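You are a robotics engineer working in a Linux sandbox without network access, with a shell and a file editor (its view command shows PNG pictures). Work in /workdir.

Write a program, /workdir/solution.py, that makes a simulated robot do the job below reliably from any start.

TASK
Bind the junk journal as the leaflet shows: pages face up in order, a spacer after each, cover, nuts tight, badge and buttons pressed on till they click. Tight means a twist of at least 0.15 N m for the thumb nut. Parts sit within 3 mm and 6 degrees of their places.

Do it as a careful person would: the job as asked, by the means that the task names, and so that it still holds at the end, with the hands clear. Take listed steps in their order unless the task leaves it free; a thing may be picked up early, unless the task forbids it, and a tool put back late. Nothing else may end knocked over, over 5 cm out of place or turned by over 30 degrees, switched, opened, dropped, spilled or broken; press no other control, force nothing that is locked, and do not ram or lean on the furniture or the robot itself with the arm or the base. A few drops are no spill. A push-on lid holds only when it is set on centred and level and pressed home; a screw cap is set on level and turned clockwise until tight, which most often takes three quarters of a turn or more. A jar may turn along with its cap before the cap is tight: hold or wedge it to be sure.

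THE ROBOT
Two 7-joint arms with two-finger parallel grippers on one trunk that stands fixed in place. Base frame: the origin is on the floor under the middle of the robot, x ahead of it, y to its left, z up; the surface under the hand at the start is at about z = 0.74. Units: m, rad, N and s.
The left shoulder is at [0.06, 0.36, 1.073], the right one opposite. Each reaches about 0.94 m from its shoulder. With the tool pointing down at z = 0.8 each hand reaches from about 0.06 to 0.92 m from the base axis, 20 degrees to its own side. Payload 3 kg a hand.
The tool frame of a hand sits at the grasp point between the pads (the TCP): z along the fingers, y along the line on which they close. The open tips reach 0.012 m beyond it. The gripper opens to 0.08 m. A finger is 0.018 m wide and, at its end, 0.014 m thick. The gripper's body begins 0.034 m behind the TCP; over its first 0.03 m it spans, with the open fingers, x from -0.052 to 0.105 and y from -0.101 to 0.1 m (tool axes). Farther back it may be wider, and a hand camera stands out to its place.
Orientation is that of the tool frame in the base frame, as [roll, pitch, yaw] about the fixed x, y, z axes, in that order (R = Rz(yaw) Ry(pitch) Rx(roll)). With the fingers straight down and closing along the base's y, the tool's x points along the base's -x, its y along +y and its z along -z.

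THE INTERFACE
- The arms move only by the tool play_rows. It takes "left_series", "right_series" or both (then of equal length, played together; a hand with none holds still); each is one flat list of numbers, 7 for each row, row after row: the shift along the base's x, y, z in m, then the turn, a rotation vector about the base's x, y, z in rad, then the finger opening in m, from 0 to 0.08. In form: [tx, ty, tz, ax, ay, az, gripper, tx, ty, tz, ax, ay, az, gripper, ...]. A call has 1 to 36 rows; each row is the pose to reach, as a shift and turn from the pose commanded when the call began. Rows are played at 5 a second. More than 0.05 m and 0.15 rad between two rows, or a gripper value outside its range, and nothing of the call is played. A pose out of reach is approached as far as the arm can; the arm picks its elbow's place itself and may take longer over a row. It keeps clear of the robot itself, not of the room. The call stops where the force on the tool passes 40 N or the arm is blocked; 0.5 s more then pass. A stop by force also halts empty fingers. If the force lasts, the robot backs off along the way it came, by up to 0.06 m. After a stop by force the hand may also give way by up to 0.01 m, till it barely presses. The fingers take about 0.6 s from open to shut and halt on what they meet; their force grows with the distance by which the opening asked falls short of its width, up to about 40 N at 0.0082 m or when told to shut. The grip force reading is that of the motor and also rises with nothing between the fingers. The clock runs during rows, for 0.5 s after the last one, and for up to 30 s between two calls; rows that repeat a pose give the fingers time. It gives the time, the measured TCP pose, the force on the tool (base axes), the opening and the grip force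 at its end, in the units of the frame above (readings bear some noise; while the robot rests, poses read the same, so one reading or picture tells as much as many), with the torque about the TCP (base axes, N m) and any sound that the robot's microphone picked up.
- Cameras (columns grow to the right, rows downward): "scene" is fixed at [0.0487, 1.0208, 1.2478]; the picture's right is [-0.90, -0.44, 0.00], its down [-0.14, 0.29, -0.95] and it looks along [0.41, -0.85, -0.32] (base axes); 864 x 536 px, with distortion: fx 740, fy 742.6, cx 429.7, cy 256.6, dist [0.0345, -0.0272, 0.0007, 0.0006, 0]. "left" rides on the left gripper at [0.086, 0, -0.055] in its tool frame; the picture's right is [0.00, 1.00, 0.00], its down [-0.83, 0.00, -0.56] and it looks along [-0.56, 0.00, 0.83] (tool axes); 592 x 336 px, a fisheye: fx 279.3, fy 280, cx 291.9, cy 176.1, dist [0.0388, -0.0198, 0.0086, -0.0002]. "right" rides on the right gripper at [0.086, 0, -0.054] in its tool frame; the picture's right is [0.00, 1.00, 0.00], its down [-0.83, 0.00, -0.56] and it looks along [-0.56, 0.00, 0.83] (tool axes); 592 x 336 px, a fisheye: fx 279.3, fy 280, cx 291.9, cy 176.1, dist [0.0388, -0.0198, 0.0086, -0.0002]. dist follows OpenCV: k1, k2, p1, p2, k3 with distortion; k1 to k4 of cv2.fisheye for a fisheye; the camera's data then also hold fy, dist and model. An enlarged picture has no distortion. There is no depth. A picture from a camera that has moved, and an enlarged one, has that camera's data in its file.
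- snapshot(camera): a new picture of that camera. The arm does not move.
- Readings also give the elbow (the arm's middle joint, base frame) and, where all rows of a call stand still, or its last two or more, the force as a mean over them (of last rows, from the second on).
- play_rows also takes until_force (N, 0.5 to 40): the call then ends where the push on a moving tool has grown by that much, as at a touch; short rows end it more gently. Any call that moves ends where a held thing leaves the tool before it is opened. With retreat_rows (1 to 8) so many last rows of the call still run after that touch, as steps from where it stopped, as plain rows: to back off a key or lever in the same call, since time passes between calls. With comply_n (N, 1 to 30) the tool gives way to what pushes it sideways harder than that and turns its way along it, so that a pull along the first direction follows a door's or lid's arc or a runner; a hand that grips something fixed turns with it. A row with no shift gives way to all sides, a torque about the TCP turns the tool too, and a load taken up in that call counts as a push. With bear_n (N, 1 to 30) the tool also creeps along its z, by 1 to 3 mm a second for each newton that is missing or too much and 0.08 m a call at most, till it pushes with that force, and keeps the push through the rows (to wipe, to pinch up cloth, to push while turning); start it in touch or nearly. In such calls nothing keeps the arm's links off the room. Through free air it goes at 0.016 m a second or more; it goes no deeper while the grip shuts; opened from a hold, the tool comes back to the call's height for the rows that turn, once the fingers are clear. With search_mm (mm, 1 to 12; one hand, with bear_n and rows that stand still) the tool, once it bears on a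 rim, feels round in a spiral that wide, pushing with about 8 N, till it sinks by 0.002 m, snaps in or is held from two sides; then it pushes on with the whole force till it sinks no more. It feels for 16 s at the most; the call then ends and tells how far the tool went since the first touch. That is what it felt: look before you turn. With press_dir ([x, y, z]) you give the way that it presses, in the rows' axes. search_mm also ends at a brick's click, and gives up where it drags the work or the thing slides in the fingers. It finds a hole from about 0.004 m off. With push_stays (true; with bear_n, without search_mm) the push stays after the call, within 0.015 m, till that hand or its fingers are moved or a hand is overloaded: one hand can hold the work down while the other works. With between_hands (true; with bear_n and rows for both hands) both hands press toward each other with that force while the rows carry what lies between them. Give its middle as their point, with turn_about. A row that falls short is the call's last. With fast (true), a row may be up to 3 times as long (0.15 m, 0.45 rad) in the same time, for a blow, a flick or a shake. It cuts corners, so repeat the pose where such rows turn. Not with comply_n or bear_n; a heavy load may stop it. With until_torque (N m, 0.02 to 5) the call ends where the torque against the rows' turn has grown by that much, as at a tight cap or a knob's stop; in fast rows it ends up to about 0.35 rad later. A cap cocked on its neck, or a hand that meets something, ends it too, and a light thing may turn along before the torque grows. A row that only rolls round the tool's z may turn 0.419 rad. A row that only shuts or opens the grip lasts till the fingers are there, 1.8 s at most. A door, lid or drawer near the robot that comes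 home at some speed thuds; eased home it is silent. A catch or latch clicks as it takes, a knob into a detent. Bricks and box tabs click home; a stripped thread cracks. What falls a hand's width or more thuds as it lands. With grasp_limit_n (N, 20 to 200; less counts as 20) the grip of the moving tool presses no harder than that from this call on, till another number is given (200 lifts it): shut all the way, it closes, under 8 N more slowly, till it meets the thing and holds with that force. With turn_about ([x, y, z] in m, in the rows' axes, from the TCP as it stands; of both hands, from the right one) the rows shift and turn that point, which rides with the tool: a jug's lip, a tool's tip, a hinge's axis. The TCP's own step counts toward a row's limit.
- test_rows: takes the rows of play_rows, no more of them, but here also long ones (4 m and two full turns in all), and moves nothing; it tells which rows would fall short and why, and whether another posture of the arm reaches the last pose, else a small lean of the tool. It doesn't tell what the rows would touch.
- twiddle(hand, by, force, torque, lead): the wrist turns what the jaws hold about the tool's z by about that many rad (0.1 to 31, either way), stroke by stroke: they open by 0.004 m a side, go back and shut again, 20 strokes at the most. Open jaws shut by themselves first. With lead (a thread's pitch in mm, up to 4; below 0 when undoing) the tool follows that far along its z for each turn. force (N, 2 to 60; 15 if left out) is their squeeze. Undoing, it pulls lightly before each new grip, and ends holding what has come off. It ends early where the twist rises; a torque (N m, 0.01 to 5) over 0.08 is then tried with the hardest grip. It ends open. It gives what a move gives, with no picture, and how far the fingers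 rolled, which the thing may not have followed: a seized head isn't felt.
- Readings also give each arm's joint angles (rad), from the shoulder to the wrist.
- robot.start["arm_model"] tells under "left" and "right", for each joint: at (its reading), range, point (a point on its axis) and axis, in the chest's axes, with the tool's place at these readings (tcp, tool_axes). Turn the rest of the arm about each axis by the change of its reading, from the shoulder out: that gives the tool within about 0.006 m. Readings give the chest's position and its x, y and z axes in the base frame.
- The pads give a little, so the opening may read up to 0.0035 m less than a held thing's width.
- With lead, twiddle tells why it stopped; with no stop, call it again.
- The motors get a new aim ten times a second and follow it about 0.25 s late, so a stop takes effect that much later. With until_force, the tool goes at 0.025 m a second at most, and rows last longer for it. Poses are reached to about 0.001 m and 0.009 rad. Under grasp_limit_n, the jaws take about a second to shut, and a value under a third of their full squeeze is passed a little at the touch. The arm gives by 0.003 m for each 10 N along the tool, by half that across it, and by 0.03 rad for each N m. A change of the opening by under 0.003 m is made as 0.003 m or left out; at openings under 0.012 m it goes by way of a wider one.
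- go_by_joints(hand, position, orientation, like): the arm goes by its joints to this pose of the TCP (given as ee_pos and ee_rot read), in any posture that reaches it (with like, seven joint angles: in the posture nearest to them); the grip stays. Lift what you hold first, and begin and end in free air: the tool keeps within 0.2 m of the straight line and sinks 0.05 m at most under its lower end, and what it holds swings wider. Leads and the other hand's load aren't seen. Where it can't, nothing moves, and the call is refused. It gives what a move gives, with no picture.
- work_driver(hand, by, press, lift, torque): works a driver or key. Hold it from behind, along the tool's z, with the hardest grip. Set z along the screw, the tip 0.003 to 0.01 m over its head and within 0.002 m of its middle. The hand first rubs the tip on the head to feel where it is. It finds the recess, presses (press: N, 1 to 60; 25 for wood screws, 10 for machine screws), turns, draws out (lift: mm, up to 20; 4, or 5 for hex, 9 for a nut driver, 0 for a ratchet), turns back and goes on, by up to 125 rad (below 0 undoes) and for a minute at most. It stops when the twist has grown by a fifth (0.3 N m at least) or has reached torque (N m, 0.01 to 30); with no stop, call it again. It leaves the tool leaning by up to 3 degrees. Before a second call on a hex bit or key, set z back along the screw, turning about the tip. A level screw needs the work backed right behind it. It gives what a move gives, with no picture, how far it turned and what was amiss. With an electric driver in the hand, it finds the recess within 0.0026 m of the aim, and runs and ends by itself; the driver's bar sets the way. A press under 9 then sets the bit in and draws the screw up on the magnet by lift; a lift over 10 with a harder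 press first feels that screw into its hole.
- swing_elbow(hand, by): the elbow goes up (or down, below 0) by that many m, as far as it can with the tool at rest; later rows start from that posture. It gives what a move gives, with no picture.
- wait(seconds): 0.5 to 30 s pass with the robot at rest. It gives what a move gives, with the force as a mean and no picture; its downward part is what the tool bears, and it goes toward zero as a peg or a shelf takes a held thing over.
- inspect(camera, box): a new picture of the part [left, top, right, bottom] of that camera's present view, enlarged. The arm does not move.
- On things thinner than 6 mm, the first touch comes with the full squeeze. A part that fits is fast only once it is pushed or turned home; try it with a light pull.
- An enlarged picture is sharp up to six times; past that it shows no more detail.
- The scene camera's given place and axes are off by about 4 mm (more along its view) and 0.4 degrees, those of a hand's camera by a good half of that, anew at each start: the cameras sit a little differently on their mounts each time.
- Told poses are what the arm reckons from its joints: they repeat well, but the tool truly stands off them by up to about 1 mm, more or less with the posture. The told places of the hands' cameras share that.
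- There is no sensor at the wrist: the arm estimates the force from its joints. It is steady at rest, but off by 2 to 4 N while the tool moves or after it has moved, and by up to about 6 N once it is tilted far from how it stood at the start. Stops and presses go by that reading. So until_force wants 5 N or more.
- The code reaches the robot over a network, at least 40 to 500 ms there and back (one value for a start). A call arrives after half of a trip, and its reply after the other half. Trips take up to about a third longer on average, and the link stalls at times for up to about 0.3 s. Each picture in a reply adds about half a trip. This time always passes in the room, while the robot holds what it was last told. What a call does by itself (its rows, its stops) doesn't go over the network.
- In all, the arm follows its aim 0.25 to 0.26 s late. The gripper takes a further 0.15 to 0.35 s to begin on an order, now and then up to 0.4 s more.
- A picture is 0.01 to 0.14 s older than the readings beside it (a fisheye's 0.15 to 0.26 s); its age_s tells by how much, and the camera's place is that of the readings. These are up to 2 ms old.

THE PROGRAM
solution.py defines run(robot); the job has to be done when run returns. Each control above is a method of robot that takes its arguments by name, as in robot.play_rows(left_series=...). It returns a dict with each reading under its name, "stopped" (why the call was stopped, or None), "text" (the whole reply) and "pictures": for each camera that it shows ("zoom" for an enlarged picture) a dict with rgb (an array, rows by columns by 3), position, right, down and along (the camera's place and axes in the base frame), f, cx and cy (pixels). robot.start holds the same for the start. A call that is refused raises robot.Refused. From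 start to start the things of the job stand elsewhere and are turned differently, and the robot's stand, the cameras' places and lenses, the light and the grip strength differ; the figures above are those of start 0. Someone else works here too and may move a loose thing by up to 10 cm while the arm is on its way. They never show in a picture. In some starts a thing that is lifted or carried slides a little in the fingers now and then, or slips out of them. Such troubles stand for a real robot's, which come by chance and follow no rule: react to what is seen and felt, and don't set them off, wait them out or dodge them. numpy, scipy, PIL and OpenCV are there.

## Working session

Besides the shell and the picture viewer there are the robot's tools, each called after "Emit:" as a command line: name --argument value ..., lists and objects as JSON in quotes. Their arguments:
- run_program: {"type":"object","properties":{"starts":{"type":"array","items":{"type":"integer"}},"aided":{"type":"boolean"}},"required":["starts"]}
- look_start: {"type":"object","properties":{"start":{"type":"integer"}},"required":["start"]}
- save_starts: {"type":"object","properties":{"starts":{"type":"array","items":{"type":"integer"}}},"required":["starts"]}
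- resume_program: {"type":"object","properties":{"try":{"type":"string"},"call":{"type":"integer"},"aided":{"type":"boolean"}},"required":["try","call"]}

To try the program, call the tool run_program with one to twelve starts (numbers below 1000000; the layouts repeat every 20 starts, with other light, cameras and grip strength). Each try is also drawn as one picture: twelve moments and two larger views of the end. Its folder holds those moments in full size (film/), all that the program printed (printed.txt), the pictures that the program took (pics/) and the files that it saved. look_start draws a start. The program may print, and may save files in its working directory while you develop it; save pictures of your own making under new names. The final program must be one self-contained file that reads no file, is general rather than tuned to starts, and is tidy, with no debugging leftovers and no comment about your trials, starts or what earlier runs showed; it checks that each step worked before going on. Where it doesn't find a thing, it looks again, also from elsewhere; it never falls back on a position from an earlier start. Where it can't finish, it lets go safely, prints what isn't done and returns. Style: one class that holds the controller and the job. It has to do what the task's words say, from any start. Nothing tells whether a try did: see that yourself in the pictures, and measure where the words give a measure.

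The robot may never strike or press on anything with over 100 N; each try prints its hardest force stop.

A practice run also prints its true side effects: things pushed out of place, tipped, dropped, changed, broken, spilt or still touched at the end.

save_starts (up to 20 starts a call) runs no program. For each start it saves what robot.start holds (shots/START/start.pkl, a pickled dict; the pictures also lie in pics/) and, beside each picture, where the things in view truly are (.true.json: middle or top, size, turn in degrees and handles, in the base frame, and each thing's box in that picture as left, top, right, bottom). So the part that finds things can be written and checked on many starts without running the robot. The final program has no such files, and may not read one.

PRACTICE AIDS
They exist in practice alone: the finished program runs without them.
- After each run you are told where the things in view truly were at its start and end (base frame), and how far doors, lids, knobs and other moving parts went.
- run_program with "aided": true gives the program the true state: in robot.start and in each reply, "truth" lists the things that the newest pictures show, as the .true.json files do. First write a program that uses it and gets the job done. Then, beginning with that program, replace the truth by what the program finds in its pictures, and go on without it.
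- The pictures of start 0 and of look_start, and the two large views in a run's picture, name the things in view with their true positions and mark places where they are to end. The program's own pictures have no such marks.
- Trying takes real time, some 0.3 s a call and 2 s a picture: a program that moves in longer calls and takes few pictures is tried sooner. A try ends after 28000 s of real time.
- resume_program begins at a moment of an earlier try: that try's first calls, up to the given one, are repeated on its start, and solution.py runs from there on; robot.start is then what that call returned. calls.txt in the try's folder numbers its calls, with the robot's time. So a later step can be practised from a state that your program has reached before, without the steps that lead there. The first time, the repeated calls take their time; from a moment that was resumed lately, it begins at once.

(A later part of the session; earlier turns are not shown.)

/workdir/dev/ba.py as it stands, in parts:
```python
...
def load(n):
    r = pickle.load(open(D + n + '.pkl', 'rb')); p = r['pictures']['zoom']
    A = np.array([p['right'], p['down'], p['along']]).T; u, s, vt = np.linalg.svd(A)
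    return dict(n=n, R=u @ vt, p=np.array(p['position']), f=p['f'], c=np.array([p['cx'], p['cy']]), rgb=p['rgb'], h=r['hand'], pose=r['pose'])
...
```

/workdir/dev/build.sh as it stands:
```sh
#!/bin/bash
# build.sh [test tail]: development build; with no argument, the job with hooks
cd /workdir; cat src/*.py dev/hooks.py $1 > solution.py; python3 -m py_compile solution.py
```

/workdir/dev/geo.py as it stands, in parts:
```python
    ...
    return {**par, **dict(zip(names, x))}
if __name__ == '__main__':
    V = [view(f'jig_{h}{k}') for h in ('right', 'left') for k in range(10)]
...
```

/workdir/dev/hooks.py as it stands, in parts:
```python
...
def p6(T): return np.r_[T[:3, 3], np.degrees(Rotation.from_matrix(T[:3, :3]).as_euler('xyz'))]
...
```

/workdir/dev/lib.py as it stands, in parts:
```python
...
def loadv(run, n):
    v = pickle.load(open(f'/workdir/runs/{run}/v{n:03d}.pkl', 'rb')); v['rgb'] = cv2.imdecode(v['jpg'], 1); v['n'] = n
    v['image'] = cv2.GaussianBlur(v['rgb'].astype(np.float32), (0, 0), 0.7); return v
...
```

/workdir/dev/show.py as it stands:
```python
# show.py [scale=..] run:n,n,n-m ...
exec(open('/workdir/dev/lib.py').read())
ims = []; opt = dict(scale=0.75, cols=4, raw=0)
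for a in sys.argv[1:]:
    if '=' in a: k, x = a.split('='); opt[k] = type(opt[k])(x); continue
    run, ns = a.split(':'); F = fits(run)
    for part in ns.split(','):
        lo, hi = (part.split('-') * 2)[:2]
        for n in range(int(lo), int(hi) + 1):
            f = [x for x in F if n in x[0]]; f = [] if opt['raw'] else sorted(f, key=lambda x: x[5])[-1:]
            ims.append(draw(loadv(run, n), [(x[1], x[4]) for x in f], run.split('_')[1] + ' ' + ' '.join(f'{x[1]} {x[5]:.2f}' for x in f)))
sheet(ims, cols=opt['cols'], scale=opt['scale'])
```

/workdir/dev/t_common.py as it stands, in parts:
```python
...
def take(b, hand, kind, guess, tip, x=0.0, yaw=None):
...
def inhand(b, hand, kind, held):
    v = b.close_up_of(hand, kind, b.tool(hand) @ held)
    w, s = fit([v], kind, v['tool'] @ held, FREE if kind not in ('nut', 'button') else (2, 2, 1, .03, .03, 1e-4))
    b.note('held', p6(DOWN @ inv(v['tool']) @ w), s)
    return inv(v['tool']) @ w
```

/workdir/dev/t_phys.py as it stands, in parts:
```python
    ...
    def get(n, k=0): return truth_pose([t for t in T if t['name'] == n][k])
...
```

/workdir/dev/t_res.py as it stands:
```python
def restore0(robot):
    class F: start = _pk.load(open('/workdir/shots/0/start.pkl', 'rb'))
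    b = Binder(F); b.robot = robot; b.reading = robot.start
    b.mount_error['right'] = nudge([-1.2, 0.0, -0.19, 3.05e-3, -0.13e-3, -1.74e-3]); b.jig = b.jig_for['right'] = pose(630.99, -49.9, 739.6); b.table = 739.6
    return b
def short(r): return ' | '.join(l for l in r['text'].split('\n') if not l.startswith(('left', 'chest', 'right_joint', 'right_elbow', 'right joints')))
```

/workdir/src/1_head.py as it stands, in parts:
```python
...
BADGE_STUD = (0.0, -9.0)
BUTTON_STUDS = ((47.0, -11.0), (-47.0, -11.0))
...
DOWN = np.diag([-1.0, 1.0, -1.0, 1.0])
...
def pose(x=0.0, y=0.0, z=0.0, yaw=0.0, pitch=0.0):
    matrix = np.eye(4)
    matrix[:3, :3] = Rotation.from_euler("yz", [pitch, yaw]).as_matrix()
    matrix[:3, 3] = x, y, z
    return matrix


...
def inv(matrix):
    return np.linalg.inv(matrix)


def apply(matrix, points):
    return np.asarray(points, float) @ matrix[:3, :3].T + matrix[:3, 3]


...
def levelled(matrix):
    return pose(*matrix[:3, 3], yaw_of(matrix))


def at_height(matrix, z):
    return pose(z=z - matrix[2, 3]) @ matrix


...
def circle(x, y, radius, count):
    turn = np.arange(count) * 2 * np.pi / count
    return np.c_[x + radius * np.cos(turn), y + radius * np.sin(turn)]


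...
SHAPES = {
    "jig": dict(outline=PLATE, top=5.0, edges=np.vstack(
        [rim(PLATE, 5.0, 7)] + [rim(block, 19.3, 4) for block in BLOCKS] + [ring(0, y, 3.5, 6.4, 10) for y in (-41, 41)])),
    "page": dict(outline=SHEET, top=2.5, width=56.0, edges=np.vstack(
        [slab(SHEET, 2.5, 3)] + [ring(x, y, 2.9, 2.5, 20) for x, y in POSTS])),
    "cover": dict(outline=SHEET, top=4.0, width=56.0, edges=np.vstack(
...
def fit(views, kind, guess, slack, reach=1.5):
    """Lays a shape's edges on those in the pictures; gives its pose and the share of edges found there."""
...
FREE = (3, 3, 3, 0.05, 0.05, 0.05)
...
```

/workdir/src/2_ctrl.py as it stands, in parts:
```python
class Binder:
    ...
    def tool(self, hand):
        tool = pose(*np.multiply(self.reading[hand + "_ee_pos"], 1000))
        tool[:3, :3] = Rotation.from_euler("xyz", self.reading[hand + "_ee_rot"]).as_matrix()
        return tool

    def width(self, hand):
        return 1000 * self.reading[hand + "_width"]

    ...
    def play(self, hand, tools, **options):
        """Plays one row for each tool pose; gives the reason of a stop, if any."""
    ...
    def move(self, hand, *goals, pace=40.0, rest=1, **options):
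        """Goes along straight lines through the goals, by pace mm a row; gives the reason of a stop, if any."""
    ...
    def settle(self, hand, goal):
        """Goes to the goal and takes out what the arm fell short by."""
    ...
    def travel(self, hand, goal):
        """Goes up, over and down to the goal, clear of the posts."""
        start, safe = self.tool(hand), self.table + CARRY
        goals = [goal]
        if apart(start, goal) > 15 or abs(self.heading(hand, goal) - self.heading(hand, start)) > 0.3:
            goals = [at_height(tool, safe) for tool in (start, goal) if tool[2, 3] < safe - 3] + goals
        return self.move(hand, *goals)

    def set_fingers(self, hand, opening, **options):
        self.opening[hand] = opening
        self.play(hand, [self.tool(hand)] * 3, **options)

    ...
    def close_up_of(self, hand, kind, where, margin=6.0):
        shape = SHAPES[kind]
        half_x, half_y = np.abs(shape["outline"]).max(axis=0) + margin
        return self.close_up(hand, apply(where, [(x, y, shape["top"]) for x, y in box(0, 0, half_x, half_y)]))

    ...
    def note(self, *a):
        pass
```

```bash
cd /workdir; tail -5 runs/008_start0/calls.txt | cut -c1-200; python3 - <<'E'
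import json,glob
seen={}
for f in glob.glob('/workdir/shots/0/**/*.true.json',recursive=True):
    d=json.load(open(f))
    d = d if isinstance(d,list) else d.get('things',d)
    for t in d:
        seen[(t['name'],tuple(t['centre']))]=t
for k,t in sorted(seen.items()): print({a:b for a,b in t.items() if a not in('box',)})
E
```

```text
335 740.9 s inspect
336 809.3 s twiddle
337 809.5 s inspect
338 811.0 s play_rows
339 812.1 s play_rows
{'name': 'blue page', 'centre': [0.67, 0.175, 0.758], 'size': [0.056, 0.136, 0.008], 'yaw': -90.0, 'tilt': 0, 'foot_top_z': [0.754, 0.762]}
{'name': 'bone button', 'centre': [0.434, -0.231, 0.744], 'size': [0.017, 0.017, 0.009], 'yaw': -112.0, 'tilt': 0, 'foot_top_z': [0.74, 0.749]}
{'name': 'bone button', 'centre': [0.553, -0.294, 0.744], 'size': [0.017, 0.017, 0.009], 'yaw': -8.0, 'tilt': 0, 'foot_top_z': [0.74, 0.749]}
{'name': 'front cover', 'centre': [0.676, -0.269, 0.758], 'size': [0.056, 0.136, 0.009], 'yaw': -83.0, 'tilt': 0, 'foot_top_z': [0.754, 0.763]}
{'name': 'green page', 'centre': [0.655, 0.271, 0.758], 'size': [0.056, 0.136, 0.008], 'yaw': -92.0, 'tilt': 0, 'foot_top_z': [0.754, 0.762]}
{'name': 'mask badge', 'centre': [0.535, -0.463, 0.744], 'size': [0.031, 0.046, 0.008], 'yaw': -122.0, 'tilt': 0, 'foot_top_z': [0.74, 0.748]}
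{'name': 'purple page', 'centre': [0.68, -0.357, 0.758], 'size': [0.056, 0.136, 0.008], 'yaw': -86.0, 'tilt': 0, 'foot_top_z': [0.754, 0.762]}
{'name': 'red page', 'centre': [0.67, -0.185, 0.758], 'size': [0.056, 0.136, 0.008], 'yaw': -90.0, 'tilt': 0, 'foot_top_z': [0.754, 0.762]}
{'name': 'spacer strip', 'centre': [0.505, 0.075, 0.757], 'size': [0.014, 0.106, 0.006], 'yaw': -90.0, 'tilt': 0, 'foot_top_z': [0.754, 0.76]}
{'name': 'spacer strip', 'centre': [0.505, 0.125, 0.757], 'size': [0.014, 0.106, 0.006], 'yaw': -90.0, 'tilt': 0, 'foot_top_z': [0.754, 0.76]}
{'name': 'spacer strip', 'centre': [0.505, 0.175, 0.757], 'size': [0.014, 0.106, 0.006], 'yaw': -90.0, 'tilt': 0, 'foot_top_z': [0.754, 0.76]}
{'name': 'spacer strip', 'centre': [0.505, 0.225, 0.757], 'size': [0.014, 0.106, 0.006], 'yaw': -90.0, 'tilt': 0, 'foot_top_z': [0.754, 0.76]}
{'name': 'spacer strip', 'centre': [0.505, 0.275, 0.757], 'size': [0.014, 0.106, 0.006], 'yaw': -90.0, 'tilt': 0, 'foot_top_z': [0.754, 0.76]}
{'name': 'thumb nut', 'centre': [0.51, -0.116, 0.746], 'size': [0.023, 0.023, 0.012], 'yaw': -78.0, 'tilt': 0, 'foot_top_z': [0.74, 0.752]}
{'name': 'thumb nut', 'centre': [0.57, 0.024, 0.746], 'size': [0.023, 0.023, 0.012], 'yaw': -37.0, 'tilt': 0, 'foot_top_z': [0.74, 0.752]}
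{'name': 'yellow page', 'centre': [0.656, 0.09, 0.758], 'size': [0.056, 0.136, 0.008], 'yaw': -94.0, 'tilt': 0, 'foot_top_z': [0.754, 0.762]}
```

```bash
cd /workdir; cat > dev/t_press0.py <<'E'
def run(robot):
    b = restore0(robot); hand = 'right'; jig = b.jig
    b.opening[hand] = b.width(hand)
    b.move(hand, jig @ pose(z=115) @ DOWN, rest=3)
    v = b.close_up_of(hand, 'cover', jig @ pose(z=62.5))
    cover, s = fit([v], 'cover', jig @ pose(z=62.5), FREE); b.note('cover', p6(inv(jig) @ cover), s)
    cover = levelled(cover)
    for kind, guess, yaw, tip, place, turn in (('badge', pose(535, -463, 740, np.radians(-32)), None, 2.5, BADGE_STUD, 0), ('button', pose(434, -231, 740), 0.0, 1.3, BUTTON_STUDS[0], -0.87), ('button', pose(553, -294, 740), 0.0, 1.3, BUTTON_STUDS[1], 0.87)):
        b.set_fingers(hand, 50)
        held = take(b, hand, kind, guess, tip, yaw=yaw)
        goal = cover @ pose(*place, 4 + 12, turn)
        if kind == 'button': held = inv(DOWN) @ pose(*apply(DOWN, held[:3, 3]))
        b.travel(hand, pose(z=25) @ goal @ inv(held)); b.move(hand, goal @ inv(held), rest=3, pace=10)
        held = inhand(b, hand, kind, held)
        if kind == 'button': held = inv(DOWN) @ pose(*apply(DOWN, held[:3, 3]))
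        b.settle(hand, goal @ inv(held))
        b.move(hand, pose(z=-14) @ b.tool(hand), pace=2, until_force=6)
        b.note('down', p6(inv(cover) @ b.tool(hand) @ held), short(b.reading)); inhand(b, hand, kind, held)
        for f in (10, 15, 20, 25, 30):
            b.play(hand, [b.tool(hand)] * 8, bear_n=f)
            b.note('press', f, p6(inv(cover) @ b.tool(hand) @ held), short(b.reading), list(b.reading.keys()) if f == 10 else '')
            if 'click' in b.reading['text']: break
        inhand(b, hand, kind, held)
        b.set_fingers(hand, SHAPES[kind]['width'] + 6); b.move(hand, pose(z=20) @ b.tool(hand), rest=3, pace=10)
        w = cover @ pose(*place, 4, turn); v = b.close_up_of(hand, kind, w); w, s = fit([v], kind, w, (1, 1, 2, .03, .03, .05 if kind == 'badge' else 1e-4), 2.5); b.note('at', p6(inv(cover) @ w), s)
        b.note([t for t in b.reading['truth'] if kind in t['name'] or 'cover' in t['name']])
        b.move(hand, at_height(b.tool(hand), b.table + 120))
E
cat dev/t_res.py dev/t_common.py dev/t_press0.py > dev/t_press.py; dev/build.sh dev/t_press.py
```

```text
(no output)
```

Emit:
resume_program --try "008_start0" --call 339 --aided true

```text
start 0: the program ran to its end; ended at 952 s after 89 calls; force stops 0; side effects: none; picture: runs/009_start0/film.png
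truly, at the start (base frame, m): blue page middle [0.67, 0.175, 0.758], turned -90.0 degrees; spacer strip middle [0.505, 0.275, 0.757], turned -90.0 degrees; red page middle [0.67, -0.185, 0.758], turned -90.0 degrees; spacer strip middle [0.505, 0.225, 0.757], turned -90.0 degrees; yellow page middle [0.656, 0.09, 0.758], turned -94.0 degrees; spacer strip middle [0.505, 0.175, 0.757], turned -90.0 degrees; green page middle [0.655, 0.271, 0.758], turned -92.0 degrees; spacer strip middle [0.505, 0.125, 0.757], turned -90.0 degrees; purple page middle [0.68, -0.357, 0.758], turned -86.0 degrees; spacer strip middle [0.505, 0.075, 0.757], turned -90.0 degrees; front cover middle [0.676, -0.269, 0.758], turned -83.0 degrees; thumb nut middle [0.57, 0.024, 0.746], turned -37.0 degrees; thumb nut middle [0.51, -0.116, 0.746], turned -78.0 degrees; mask badge middle [0.535, -0.463, 0.744], turned -122.0 degrees; bone button middle [0.553, -0.294, 0.744], turned -8.0 degrees; bone button middle [0.434, -0.231, 0.744], turned -112.0 degrees
truly, at the end (base frame, m): blue page middle [0.631, -0.05, 0.764], turned -90.0 degrees; spacer strip middle [0.63, -0.031, 0.765], turned -90.0 degrees; red page middle [0.631, -0.05, 0.773], turned -90.0 degrees; spacer strip middle [0.631, -0.03, 0.774], turned -90.0 degrees; yellow page middle [0.631, -0.05, 0.781], turned -90.0 degrees; spacer strip middle [0.631, -0.031, 0.782], turned -90.0 degrees; green page middle [0.631, -0.05, 0.789], turned -90.0 degrees; spacer strip middle [0.631, -0.03, 0.791], turned -90.0 degrees; purple page middle [0.631, -0.049, 0.798], turned -90.0 degrees; spacer strip middle [0.631, -0.031, 0.799], turned -90.0 degrees; front cover middle [0.631, -0.05, 0.807], turned -90.0 degrees; thumb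 nut middle [0.588, -0.031, 0.812], turned -164.0 degrees; thumb nut middle [0.672, -0.031, 0.812], turned -116.0 degrees; mask badge middle [0.631, -0.059, 0.81], turned -90.0 degrees; bone button middle [0.584, -0.061, 0.811], turned 40.0 degrees; bone button middle [0.678, -0.06, 0.811], turned -162.0 degrees
```

```bash
cd /workdir; cat runs/009_start0/log.txt | cut -c1-700
```

```text
    fit [0] cover [631.13 -50.17 801.56  -0.06  -0.29  -0.08] moved [ 0.14 -0.27 -0.54 -0.06 -0.29 -0.08] 0.71
[814] cover [ 0.14 -0.27 61.96 -0.06 -0.29 -0.08] 0.71
    fit [1] badge [ 537.06 -462.73  737.6    -0.03    0.45  -32.13] moved [ 1.6   0.14 -2.4  -0.03  0.45  0.37] 0.91
[828]   play right {'until_force': 8} [ 537.6  -463.1   753.8     0.09   -0.11  -32.01] F [-2.1, -2.6, -1.7] w 38.6 None {}
[830] grip 29.4 40.0 [ -0.76   0.08 -14.4    0.09  -0.11   0.16]
    fit [2] badge [631.53 -58.91 817.51   0.6    0.81  -0.19] moved [-0.12  0.13 -0.56  0.36  0.76 -0.19] 0.97
[837] held [ -0.88   0.21 -14.96   0.45   0.65  -0.03] 0.97
[844]   play right {'until_force': 6} [631.7  -59.5  824.1   -0.49  -0.69  -0.21] F [-1.3, 0.6, 1.5] w 29.4 stopped in row 8 (right hand): the force on the tool changed by as much as was asked; the  {}
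[844] down [-0.12 -9.24  7.58 -0.04 -0.04 -0.17] t: 844.3 | right_ee_pos: [0.6317, -0.0595, 0.8241] | right_ee_rot: [-3.133, 0.012, 3.138] | right_ft_force: [-1.3, 0.6, 1.5] | right_ft_torque: [0.0, -0.05, 0.16] | right_width: 0.0294 | right_finger_force: 39.8 | stopped in row 8 (right hand): the force on the tool changed by as much as was asked; the commanded pose now lies on the row's line, as far along as the tool got
    fit [3] badge [631.17 -59.5  808.62  -0.1   -0.33   0.03] moved [ 0.37  0.04 -0.32 -0.03 -0.24  0.24] 0.99
[844] held [ -0.51   0.26 -15.28   0.42   0.4    0.2 ] 0.99
[847]   play right {'bear_n': 10} [632.3  -59.2  821.    -0.44  -0.8   -0.21] F [-1.8, -2.2, 10.1] w 29.4 None {}
[847] press 10 [ 0.51 -8.92  4.47  0.01 -0.15 -0.17] t: 846.9 | right_ee_pos: [0.6323, -0.0592, 0.821] | right_ee_rot: [-3.134, 0.014, 3.138] | right_ft_force: [-1.8, -2.2, 10.1] | right_mean force: [-1.66, -1.82, 8.57] | right_ft_torque: [0.2, 0.03, 0.06] | right_width: 0.0294 | right_finger_force: 40.2 ['stopped', 'text', 't', 'left_ee_pos', 'left_ee_rot', 'left_ft_force', 'left_mean force', 'left_ft_torque', 'left_width', 'left_finger_force', 'left_joint angles', 'left_elbow', 'right_ee_pos', 'right_ee_rot', 'right_ft_force', 'right_mean force', 'right_ft_torque', 'right_width', 'right_finger_force', 'right_joint angles', 'right_elbow', "right joints allow a turn about the tool's z of", '
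[849]   play right {'bear_n': 15} [632.8  -59.   820.8   -0.44  -0.92  -0.21] F [-3.3, -3.2, 15.2] w 29.4 None {}
[849] press 15 [ 1.04 -8.72  4.27  0.01 -0.27 -0.17] t: 849.2 | right_ee_pos: [0.6328, -0.059, 0.8208] | right_ee_rot: [-3.134, 0.016, 3.138] | right_ft_force: [-3.3, -3.2, 15.2] | right_mean force: [-3.29, -3.03, 14.11] | right_ft_torque: [0.21, 0.1, 0.08] | right_width: 0.0294 | right_finger_force: 40.3 
[852]   play right {'bear_n': 20} [632.6  -58.8  820.1   -0.32  -0.69  -0.21] F [-7.1, -6.0, 20.8] w 29.4 None {'heard': 'snap'}
[852] press 20 [ 0.78 -8.49  3.58  0.13 -0.04 -0.16] t: 851.5 | right_ee_pos: [0.6326, -0.0588, 0.8201] | right_ee_rot: [-3.136, 0.012, 3.138] | right_ft_force: [-7.1, -6.0, 20.8] | right_mean force: [-6.26, -5.37, 19.05] | right_ft_torque: [0.4, 0.23, 0.07] | right_width: 0.0294 | right_finger_force: 40.1 | heard: snap 
[854]   play right {'bear_n': 25} [632.7  -58.6  820.    -0.26  -0.8   -0.21] F [-8.6, -6.6, 24.8] w 29.4 None {}
[854] press 25 [ 0.91 -8.28  3.48  0.19 -0.15 -0.16] t: 853.8 | right_ee_pos: [0.6327, -0.0586, 0.82] | right_ee_rot: [-3.137, 0.014, 3.138] | right_ft_force: [-8.6, -6.6, 24.8] | right_mean force: [-8.53, -6.81, 24.28] | right_ft_torque: [0.36, 0.27, 0.08] | right_width: 0.0294 | right_finger_force: 40.3 
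[856]   play right {'bear_n': 30} [632.7  -58.6  819.9   -0.38  -0.8   -0.21] F [-11.2, -7.9, 31.6] w 29.4 None {}
[856] press 30 [ 0.91 -8.31  3.37  0.07 -0.15 -0.16] t: 856.1 | right_ee_pos: [0.6327, -0.0586, 0.8199] | right_ee_rot: [-3.135, 0.014, 3.138] | right_ft_force: [-11.2, -7.9, 31.6] | right_mean force: [-10.76, -6.68, 29.82] | right_ft_torque: [0.32, 0.23, 0.07] | right_width: 0.0294 | right_finger_force: 39.8 
    fit [4] badge [632.72 -58.63 804.01   0.35   0.24   0.06] moved [ 0.43  0.05 -0.45  0.28  0.48  0.28] 0.97
[856] held [ -0.45   0.27 -15.41   0.73   1.13   0.25] 0.97
    fit [5] badge [631.58 -59.1  804.81   0.09   0.54  -0.15] moved [ 0.46  0.07 -0.75  0.09  0.54 -0.07] 0.97
[861] at [ 0.46 -8.93  3.25  0.09  0.54 -0.07] 0.97
[861] [{'name': 'front cover', 'centre': [0.63, -0.05, 0.807], 'size': [0.056, 0.136, 0.009], 'yaw': -90.0, 'tilt': 0, 'foot_top_z': [0.802, 0.811]}, {'name': 'mask badge', 'centre': [0.63, -0.059, 0.81], 'size': [0.031, 0.046, 0.008], 'yaw': -90.0, 'tilt': 0, 'foot_top_z': [0.806, 0.814]}]
    fit [6] button [ 434.48 -231.14  739.78    0.     -0.01   -0.  ] moved [ 0.08 -0.14 -0.22  0.   -0.01 -0.  ] 1.0
[872]   play right {'until_force': 8} [ 435.3  -231.7   753.     -0.26    0.      0.03] F [-1.8, -2.6, -0.4] w 24.6 None {}
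[874] grip 15.5 40.2 [ -0.72   0.72 -13.5    0.26   0.    -0.03]
    fit [7] button [678.18 -61.08 818.17   0.59  -0.73 -50.26] moved [ 0.24 -0.41  0.57  0.47 -0.93 -0.  ] 0.96
[880] held [ -0.47   0.31 -12.93   0.47  -0.93  -0.  ] 0.96
[887]   play right {'until_force': 6} [678.6  -61.6  820.4    0.32  -0.11 -50.28] F [-1.5, -2.6, 1.6] w 15.5 stopped in row 9 (right hand): the force on the tool changed by as much as was asked; the  {}
[887] down [ 47.5  -10.77   5.91   0.32  -0.11 -50.2 ] t: 887.3 | right_ee_pos: [0.6786, -0.0616, 0.8204] | right_ee_rot: [3.136, 0.002, 2.264] | right_ft_force: [-1.5, -2.6, 1.6] | right_ft_torque: [0.35, -0.02, -0.05] | right_width: 0.0155 | right_finger_force: 39.8 | stopped in row 9 (right hand): the force on the tool changed by as much as was asked; the commanded pose now lies on the row's line, as far along as the tool got
    fit [8] button [677.89 -59.22 809.     0.25  -2.49 -50.27] moved [-1.48 -0.09  1.55 -0.03 -2.43  0.  ] 0.98
[887] held [ -1.95   0.22 -11.38  -0.03  -2.43   0.  ] 0.98
[890]   play right {'bear_n': 10} [678.6  -61.3  819.2    0.32  -0.11 -50.23] F [-5.6, -3.7, 10.0] w 15.5 None {'heard': 'snap'}
[890] press 10 [ 47.5  -10.47   4.71   0.32  -0.11 -50.15] t: 890.0 | right_ee_pos: [0.6786, -0.0613, 0.8192] | right_ee_rot: [3.136, 0.002, 2.265] | right_ft_force: [-5.6, -3.7, 10.0] | right_mean force: [-5.17, -3.77, 8.7] | right_ft_torque: [0.26, 0.02, -0.03] | right_width: 0.0155 | right_finger_force: 40.3 | heard: snap ['stopped', 'text', 't', 'left_ee_pos', 'left_ee_rot', 'left_ft_force', 'left_mean force', 'left_ft_torque', 'left_width', 'left_finger_force', 'left_joint angles', 'left_elbow', 'right_ee_pos', 'right_ee_rot', 'right_ft_force', 'right_mean force', 'right_ft_torque', 'right_width', 'right_finger_force',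 'right_joint angles', 'right_elbow', "right joints allow a turn abou
[892]   play right {'bear_n': 15} [678.7  -61.2  819.1    0.32  -0.11 -50.23] F [-7.9, -5.2, 14.0] w 15.5 None {}
[892] press 15 [ 47.6  -10.37   4.61   0.32  -0.11 -50.15] t: 892.3 | right_ee_pos: [0.6787, -0.0612, 0.8191] | right_ee_rot: [3.136, 0.002, 2.265] | right_ft_force: [-7.9, -5.2, 14.0] | right_mean force: [-7.9, -4.99, 14.37] | right_ft_torque: [0.29, 0.02, -0.03] | right_width: 0.0155 | right_finger_force: 39.7 
[895]   play right {'bear_n': 20} [678.7  -61.2  819.1    0.44  -0.11 -50.23] F [-10.1, -6.1, 19.4] w 15.5 None {}
[895] press 20 [ 47.62 -10.36   4.62   0.44  -0.11 -50.15] t: 894.6 | right_ee_pos: [0.6787, -0.0612, 0.8191] | right_ee_rot: [3.134, 0.002, 2.265] | right_ft_force: [-10.1, -6.1, 19.4] | right_mean force: [-10.17, -6.2, 19.31] | right_ft_torque: [0.21, 0.08, -0.03] | right_width: 0.0155 | right_finger_force: 39.6 
[897]   play right {'bear_n': 25} [678.8  -61.2  819.     0.49  -0.11 -50.23] F [-12.7, -7.5, 24.9] w 15.5 None {}
[897] press 25 [ 47.73 -10.35   4.52   0.49  -0.11 -50.15] t: 896.9 | right_ee_pos: [0.6788, -0.0612, 0.819] | right_ee_rot: [3.133, 0.002, 2.265] | right_ft_force: [-12.7, -7.5, 24.9] | right_mean force: [-12.58, -7.48, 24.65] | right_ft_torque: [0.24, 0.08, -0.03] | right_width: 0.0155 | right_finger_force: 39.8 
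[899]   play right {'bear_n': 30} [678.9  -61.2  818.9    0.49  -0.11 -50.23] F [-15.5, -9.0, 30.9] w 15.5 None {}
[899] press 30 [ 47.83 -10.35   4.42   0.49  -0.11 -50.15] t: 899.2 | right_ee_pos: [0.6789, -0.0612, 0.8189] | right_ee_rot: [3.133, 0.002, 2.265] | right_ft_force: [-15.5, -9.0, 30.9] | right_mean force: [-14.84, -8.7, 29.47] | right_ft_torque: [0.23, 0.13, -0.03] | right_width: 0.0155 | right_finger_force: 40.5 
    fit [9] button [678.33 -59.08 807.57   0.67  -2.37 -50.27] moved [-1.36 -0.13  1.51  0.19 -2.3  -0.  ] 0.94
[899] held [ -1.84   0.18 -11.42   0.19  -2.3   -0.  ] 0.94
    fit [10] button [678.85 -60.03 806.21  -0.03  -1.61 -49.92] moved [-0.44  1.34  0.65 -0.03 -1.61  0.  ] 0.9
[904] at [ 47.74  -9.8    4.65  -0.03  -1.61 -49.85] 0.9
[904] [{'name': 'front cover', 'centre': [0.631, -0.05, 0.807], 'size': [0.056, 0.136, 0.009], 'yaw': -90.0, 'tilt': 0, 'foot_top_z': [0.802, 0.811]}, {'name': 'bone button', 'centre': [0.553, -0.294, 0.744], 'size': [0.017, 0.017, 0.009], 'yaw': -8.0, 'tilt': 0, 'foot_top_z': [0.74, 0.749]}, {'name': 'bone button', 'centre': [0.678, -0.06, 0.811], 'size': [0.017, 0.017, 0.009], 'yaw': -162.0, 'tilt': 0, 'foot_top_z': [0.806, 0.815]}]
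    fit [11] button [ 553.77 -293.61  739.77    0.     -0.01   -0.  ] moved [-0.03 -0.01 -0.23  0.   -0.01 -0.  ] 0.99
[919]   play right {'until_force': 8} [ 554.2  -293.7   753.7     0.09   -0.17    0.38] F [-1.9, -2.0, 1.2] w 24.6 None {}
[920] grip 15.5 39.8 [ -0.47   0.07 -14.1   -0.09   0.17  -0.38]
    fit [12] button [584.21 -62.89 819.7   -0.26  -1.94  49.66] moved [-1.29  0.16  1.97 -0.17 -2.33  0.  ] 0.94
[926] held [ -1.76   0.23 -12.13  -0.17  -2.33   0.  ] 0.94
[934]   play right {'until_force': 6} [585.2  -59.7  820.8   -0.32  -0.11  49.71] F [-0.9, -2.5, 2.6] w 15.5 stopped in row 8 (right hand): the force on the tool changed by as much as was asked; the  {}
[934] down [-47.16 -10.81   7.11  -0.32  -0.11  49.79] t: 933.5 | right_ee_pos: [0.5852, -0.0597, 0.8208] | right_ee_rot: [-3.136, 0.002, -2.274] | right_ft_force: [-0.9, -2.5, 2.6] | right_ft_torque: [0.55, 0.08, 0.05] | right_width: 0.0155 | right_finger_force: 40.4 | stopped in row 8 (right hand): the force on the tool changed by as much as was asked; the commanded pose now lies on the row's line, as far along as the tool got
    fit [13] button [584.14 -62.03 808.99  -0.28  -2.18  49.67] moved [-0.42 -0.02  0.31 -0.02 -2.1   0.  ] 0.96
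[934] held [ -2.18   0.21 -11.82  -0.02  -2.1    0.  ] 0.96
[936]   play right {'bear_n': 10} [584.7  -59.8  819.5   -0.21  -0.17  49.71] F [-4.9, -2.0, 10.1] w 15.5 None {'heard': 'snap'}
[936] press 10 [-47.67 -10.89   5.8   -0.21  -0.17  49.79] t: 936.2 | right_ee_pos: [0.5847, -0.0598, 0.8195] | right_ee_rot: [-3.138, 0.003, -2.274] | right_ft_force: [-4.9, -2.0, 10.1] | right_mean force: [-4.21, -2.51, 8.96] | right_ft_torque: [0.5, 0.08, 0.03] | right_width: 0.0155 | right_finger_force: 40.6 | heard: snap ['stopped', 'text', 't', 'left_ee_pos', 'left_ee_rot', 'left_ft_force', 'left_mean force', 'left_ft_torque', 'left_width', 'left_finger_force', 'left_joint angles', 'left_elbow', 'right_ee_pos', 'right_ee_rot', 'right_ft_force', 'right_mean force', 'right_ft_torque', 'right_width', 'right_finger_force', 'right_joint angles', 'right_elbow', "right joints allow a turn abo
[938]   play right {'bear_n': 15} [584.7  -59.8  819.4   -0.21  -0.17  49.71] F [-6.4, -2.9, 14.5] w 15.5 None {}
[938] press 15 [-47.67 -10.89   5.7   -0.21  -0.17  49.79] t: 938.5 | right_ee_pos: [0.5847, -0.0598, 0.8194] | right_ee_rot: [-3.138, 0.003, -2.274] | right_ft_force: [-6.4, -2.9, 14.5] | right_mean force: [-6.35, -2.75, 14.26] | right_ft_torque: [0.49, 0.12, 0.06] | right_width: 0.0155 | right_finger_force: 39.8 
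[941]   play right {'bear_n': 20} [584.7  -59.8  819.4   -0.21  -0.17  49.71] F [-8.1, -3.7, 18.9] w 15.5 None {}
[941] press 20 [-47.67 -10.89   5.7   -0.21  -0.17  49.79] t: 940.8 | right_ee_pos: [0.5847, -0.0598, 0.8194] | right_ee_rot: [-3.138, 0.003, -2.274] | right_ft_force: [-8.1, -3.7, 18.9] | right_mean force: [-8.33, -3.98, 19.46] | right_ft_torque: [0.46, 0.15, 0.05] | right_width: 0.0155 | right_finger_force: 40.0 
[943]   play right {'bear_n': 25} [584.7  -59.8  819.3   -0.21  -0.17  49.71] F [-10.4, -5.4, 25.0] w 15.5 None {}
[943] press 25 [-47.67 -10.89   5.6   -0.21  -0.17  49.79] t: 943.1 | right_ee_pos: [0.5847, -0.0598, 0.8193] | right_ee_rot: [-3.138, 0.003, -2.274] | right_ft_force: [-10.4, -5.4, 25.0] | right_mean force: [-10.28, -5.22, 24.67] | right_ft_torque: [0.43, 0.17, 0.05] | right_width: 0.0155 | right_finger_force: 40.3 
[945]   play right {'bear_n': 30} [584.8  -59.8  819.2   -0.26  -0.29  49.71] F [-12.8, -6.9, 31.6] w 15.5 None {}
[945] press 30 [-47.54 -10.87   5.5   -0.26  -0.29  49.79] t: 945.4 | right_ee_pos: [0.5848, -0.0598, 0.8192] | right_ee_rot: [-3.137, 0.005, -2.274] | right_ft_force: [-12.8, -6.9, 31.6] | right_mean force: [-12.18, -6.37, 29.68] | right_ft_torque: [0.43, 0.22, 0.06] | right_width: 0.0155 | right_finger_force: 39.9 
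    fit [14] button [584.04 -61.88 807.62  -0.5   -2.29  49.74] moved [-0.38 -0.    0.37 -0.22 -2.02  0.  ] 0.94
[945] held [ -2.14   0.23 -11.77  -0.22  -2.02   0.  ] 0.94
    fit [15] button [584.55 -60.97 806.74   0.19  -2.14  49.77] moved [ 0.39 -0.25  1.18  0.19 -2.14 -0.  ] 0.85
[950] at [-46.56 -10.86   5.18   0.19  -2.14  49.84] 0.85
[950] [{'name': 'front cover', 'centre': [0.631, -0.05, 0.807], 'size': [0.056, 0.136, 0.009], 'yaw': -90.0, 'tilt': 0, 'foot_top_z': [0.802, 0.811]}, {'name': 'bone button', 'centre': [0.584, -0.061, 0.811], 'size': [0.017, 0.017, 0.009], 'yaw': 40.0, 'tilt': 0, 'foot_top_z': [0.806, 0.815]}, {'name': 'bone button', 'centre': [0.678, -0.06, 0.811], 'size': [0.017, 0.017, 0.009], 'yaw': -162.0, 'tilt': 0, 'foot_top_z': [0.806, 0.815]}]
```

View /workdir/runs/009_start0/film.png

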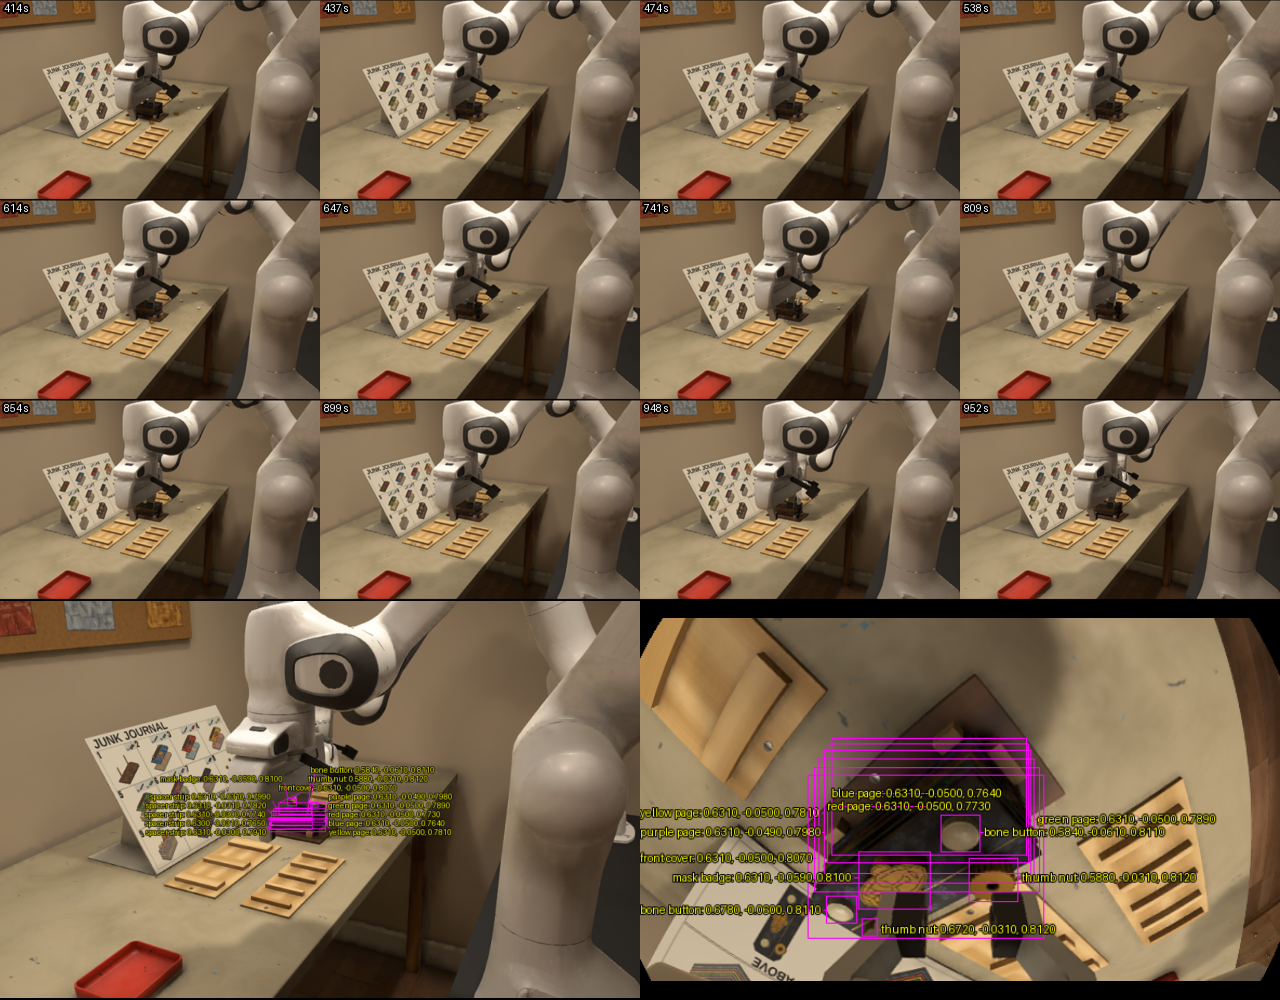

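```bash
cd /workdir; python3 dev/show.py scale=0.8 cols=3 009_start0:0,1,2,5,6,7,12,13,15
```

```text
(no output)
```

View /workdir/dev/v.png

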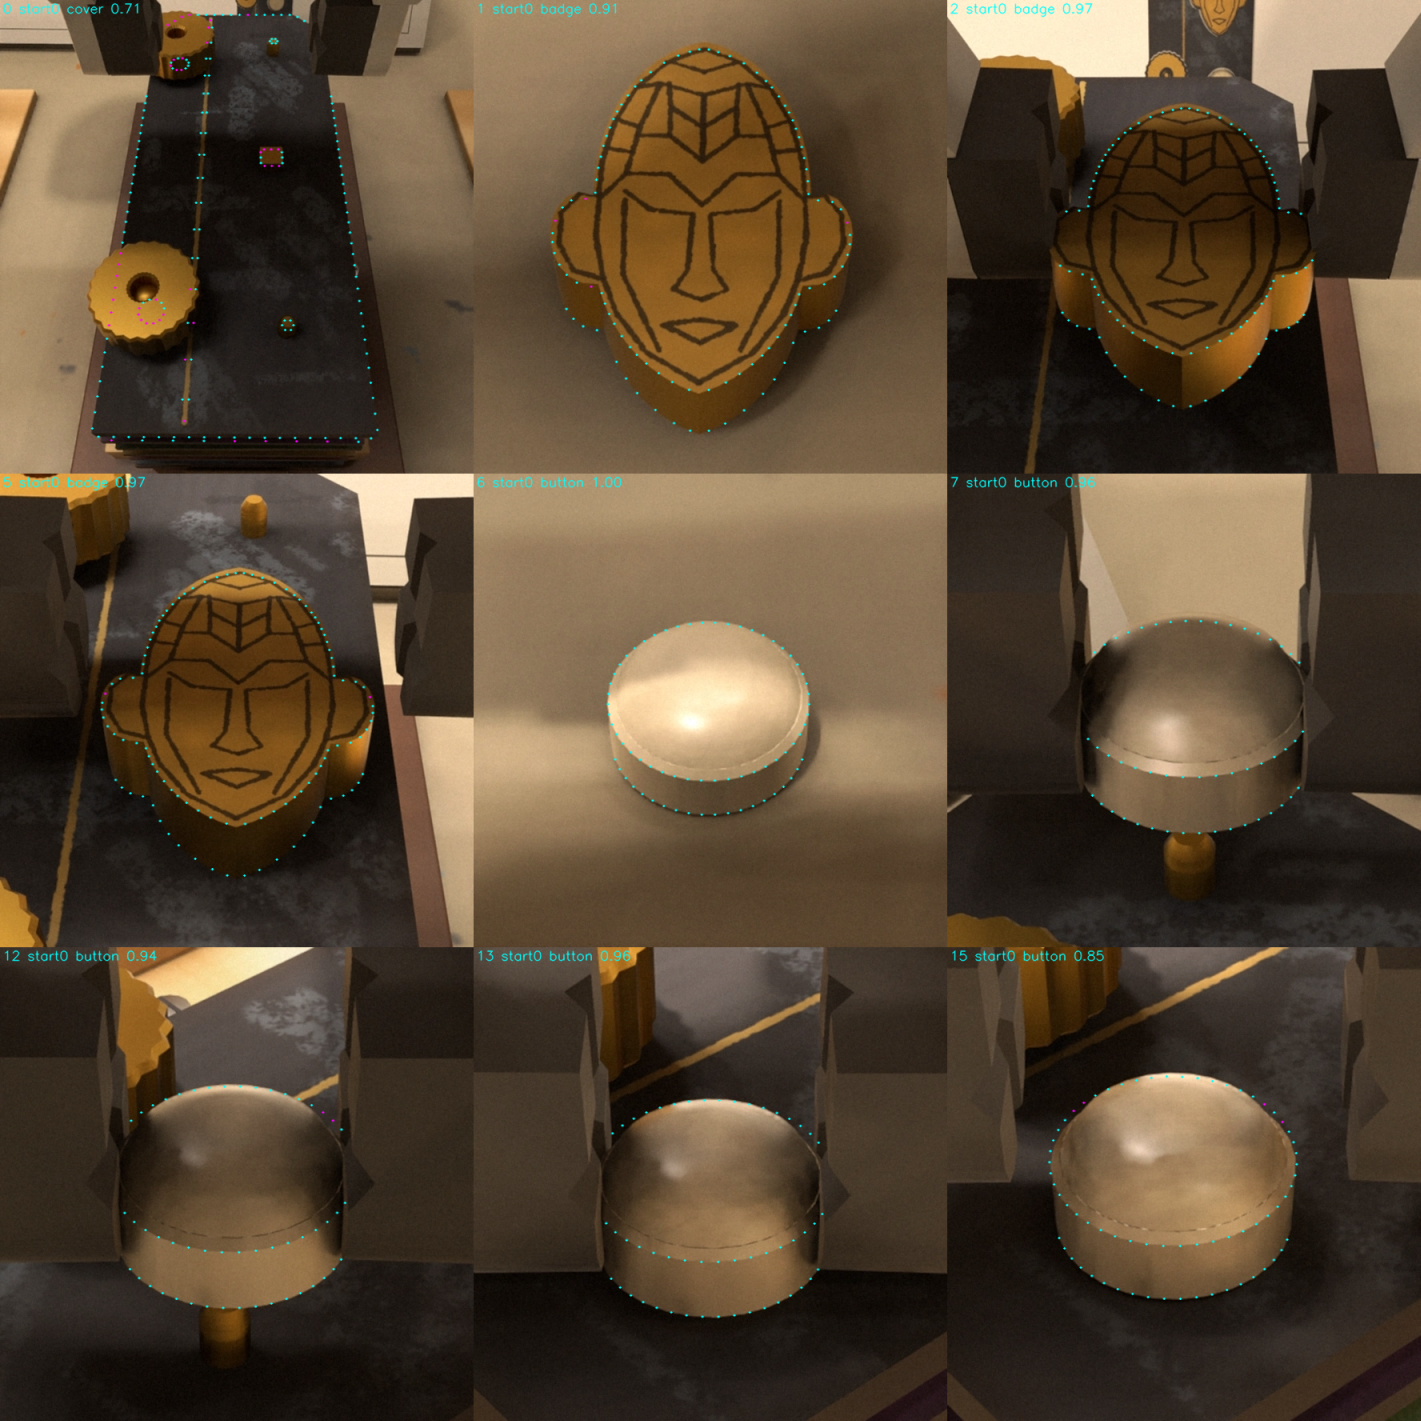

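```bash
cd /workdir; cat > dev/layouts.py <<'E'
import json,glob,numpy as np,cv2
def things(s):
    seen={}
    for f in glob.glob(f'/workdir/shots/{s}/**/*.true.json',recursive=True):
        d=json.load(open(f)); d = d if isinstance(d,list) else d.get('things',d)
        for t in d: seen[(t['name'],tuple(t['centre']))]=t
    return list(seen.values())
if __name__=='__main__':
    import matplotlib; matplotlib.use('Agg'); import matplotlib.pyplot as P
    fig,ax=P.subplots(figsize=(13,7))
    for s in range(20):
        T=things(s); sp=[t for t in T if 'spacer' in t['name']]; red=[t for t in T if 'red page' in t['name']]
        sx=np.median([t['centre'][0] for t in sp])*1000 if sp else np.nan
        ys=sorted(t['centre'][1]*1000 for t in sp)
        jx=sx+125; jy=(ys[0]-125) if len(sp)==5 else np.nan
        print(s,len(T),len(sp),'jig',round(jx),jy,'L',np.hypot(jx-60,jy-360).round(),'R',np.hypot(jx-60,jy+360).round())
        for t in T:
            c={'thumb nut':'r','bone button':'g','mask badge':'b','spacer strip':'k'}.get(t['name'],'c')
            ax.plot(-(t['centre'][1]*1000-jy),t['centre'][0]*1000-jx,c+'o',ms=4)
    ax.set_aspect('equal'); ax.grid(); fig.savefig('dev/v.png',bbox_inches='tight',dpi=80)
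E
python3 dev/layouts.py
```

```text
Traceback (most recent call last):
  File "/workdir/dev/layouts.py", line 9, in <module>
    import matplotlib; matplotlib.use('Agg'); import matplotlib.pyplot as P
    ^^^^^^^^^^^^^^^^^
ModuleNotFoundError: No module named 'matplotlib'
```

```bash
cd /workdir; cat dev/t_survey.py; python3 - <<'E'
exec(open('/workdir/dev/lib.py').read())
for n in range(0,20):
    try: v=loadv('006_start5',n)
    except Exception: break
    print(n,v['hand'],v['rgb'].shape,round(v['fx']),v['dist'] is None,v['camera'][:3,3])
E
```

```text
def run(robot):
    b = Binder(robot)
    b.find_jig()
    b.calibrate('right')
    for dx, dy in ((-110, -60), (-110, -290), (40, -230)):
        p = apply(b.jig, [dx, dy, 0]); b.aim('right', p, 340)
        b.close_up('right', p + np.array([[-150, -150, 0], [150, 150, 0]]))
    b.snapshot('right')
    b.park('right')
    b.calibrate('left')
    p = apply(b.jig, [-40, 225, 0]); b.aim('left', p, 340)
    b.close_up('left', p + np.array([[-150, -150, 0], [150, 150, 0]]))
    b.snapshot('left')
0 right (336, 592, 3) 279 False [ 580.6 -130.2 1150.2]
1 right (592, 592, 3) 974 True [ 580.6 -130.2 1150.1]
2 right (592, 592, 3) 786 True [ 481.3   -1.5 1000.3]
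3 right (592, 592, 3) 637 True [425.9 -72.7 981.6]
4 right (592, 592, 3) 634 True [423.3  71.5 981.6]
5 right (592, 592, 3) 922 True [321.2  -0.8 937.6]
6 right (592, 592, 3) 538 True [394.7   0.  885.8]
7 right (592, 592, 3) 668 True [ 374.14  -58.46 1081.07]
8 right (592, 592, 3) 672 True [ 373.64 -287.56 1079.67]
9 right (592, 592, 3) 669 True [ 523.94 -227.37 1080.38]
10 right (336, 592, 3) 279 False [ 523.85 -227.37 1080.38]
11 left (592, 592, 3) 786 True [481.7   0.4 999.2]
12 left (592, 592, 3) 640 True [425.9 -68.7 981.6]
13 left (592, 592, 3) 636 True [424.1  72.  981.2]
14 left (592, 592, 3) 922 True [321.4  -0.1 937.1]
15 left (592, 592, 3) 538 True [395.2   1.3 886. ]
16 left (592, 592, 3) 672 True [ 442.17  226.41 1082.66]
17 left (336, 592, 3) 279 False [ 442.17  226.41 1082.66]
```

```bash
cd /workdir; python3 - <<'E'
import sys; sys.path.insert(0,'dev')
from layouts import *
im=np.full((620,1150,3),255,np.uint8)
def px(x,y): return (int(550-y),int(260-x))
for g in range(-500,501,100):
    cv2.line(im,px(250,g),px(-350,g),(220,)*3); cv2.putText(im,str(g),px(-340,g),0,.4,(0,0,0))
for g in range(-300,201,100):
    cv2.line(im,px(g,500),px(g,-550),(220,)*3); cv2.putText(im,str(g),px(g,540),0,.4,(0,0,0))
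cv2.rectangle(im,px(90,50),px(-90,-50),(0,0,0))
for s in range(20):
    T=things(s); sp=[t for t in T if 'spacer' in t['name']]
    sx=np.median([t['centre'][0] for t in sp])*1000 if sp else np.nan
    ys=sorted(t['centre'][1]*1000 for t in sp)
    jx=sx+125; jy=np.median(np.array(ys)-np.arange(125,326,50)) if len(sp)==5 else np.nan
    print(s,len(T),len(sp),'jig',round(jx),np.round(jy),'L',np.hypot(jx-60,jy-360).round(),'R',np.hypot(jx-60,jy+360).round(), end=' | ')
    if np.isnan(jy): continue
    for t in T:
        c={'thumb nut':(0,0,255),'bone button':(0,160,0),'mask badge':(255,0,0),'spacer strip':(0,0,0)}.get(t['name'],(200,200,0))
        cv2.circle(im,px(t['centre'][0]*1000-jx,t['centre'][1]*1000-jy),3,c,-1)
cv2.imwrite('dev/v.png',im)
E
```

```text
0 16 5 jig 630 -50.0 L 702.0 R 649.0 | 1 16 5 jig 630 -100.0 L 732.0 R 626.0 | 2 16 5 jig 530 -50.0 L 624.0 R 563.0 | 3 16 5 jig 530 -150.0 L 694.0 R 515.0 | 4 16 5 jig 580 -150.0 L 728.0 R 561.0 | 5 16 5 jig 480 0.0 L 553.0 R 553.0 | 6 16 5 jig 480 -50.0 L 587.0 R 522.0 | 7 16 5 jig 530 -150.0 L 694.0 R 515.0 | 8 16 5 jig 580 -200.0 L 764.0 R 544.0 | 9 16 5 jig 530 -50.0 L 624.0 R 563.0 | 10 16 5 jig 530 -200.0 L 731.0 R 496.0 | 11 16 5 jig 480 -150.0 L 661.0 R 470.0 | 12 16 5 jig 530 -100.0 L 658.0 R 537.0 | 13 16 5 jig 480 -100.0 L 623.0 R 494.0 | 14 16 5 jig 530 -200.0 L 731.0 R 496.0 | 15 16 5 jig 530 -100.0 L 658.0 R 537.0 | 16 16 5 jig 530 -200.0 L 731.0 R 496.0 | 17 16 5 jig 630 -150.0 L 765.0 R 607.0 | 18 16 5 jig 730 -50.0 L 785.0 R 738.0 | 19 16 5 jig 630 -150.0 L 765.0 R 607.0 | 
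```

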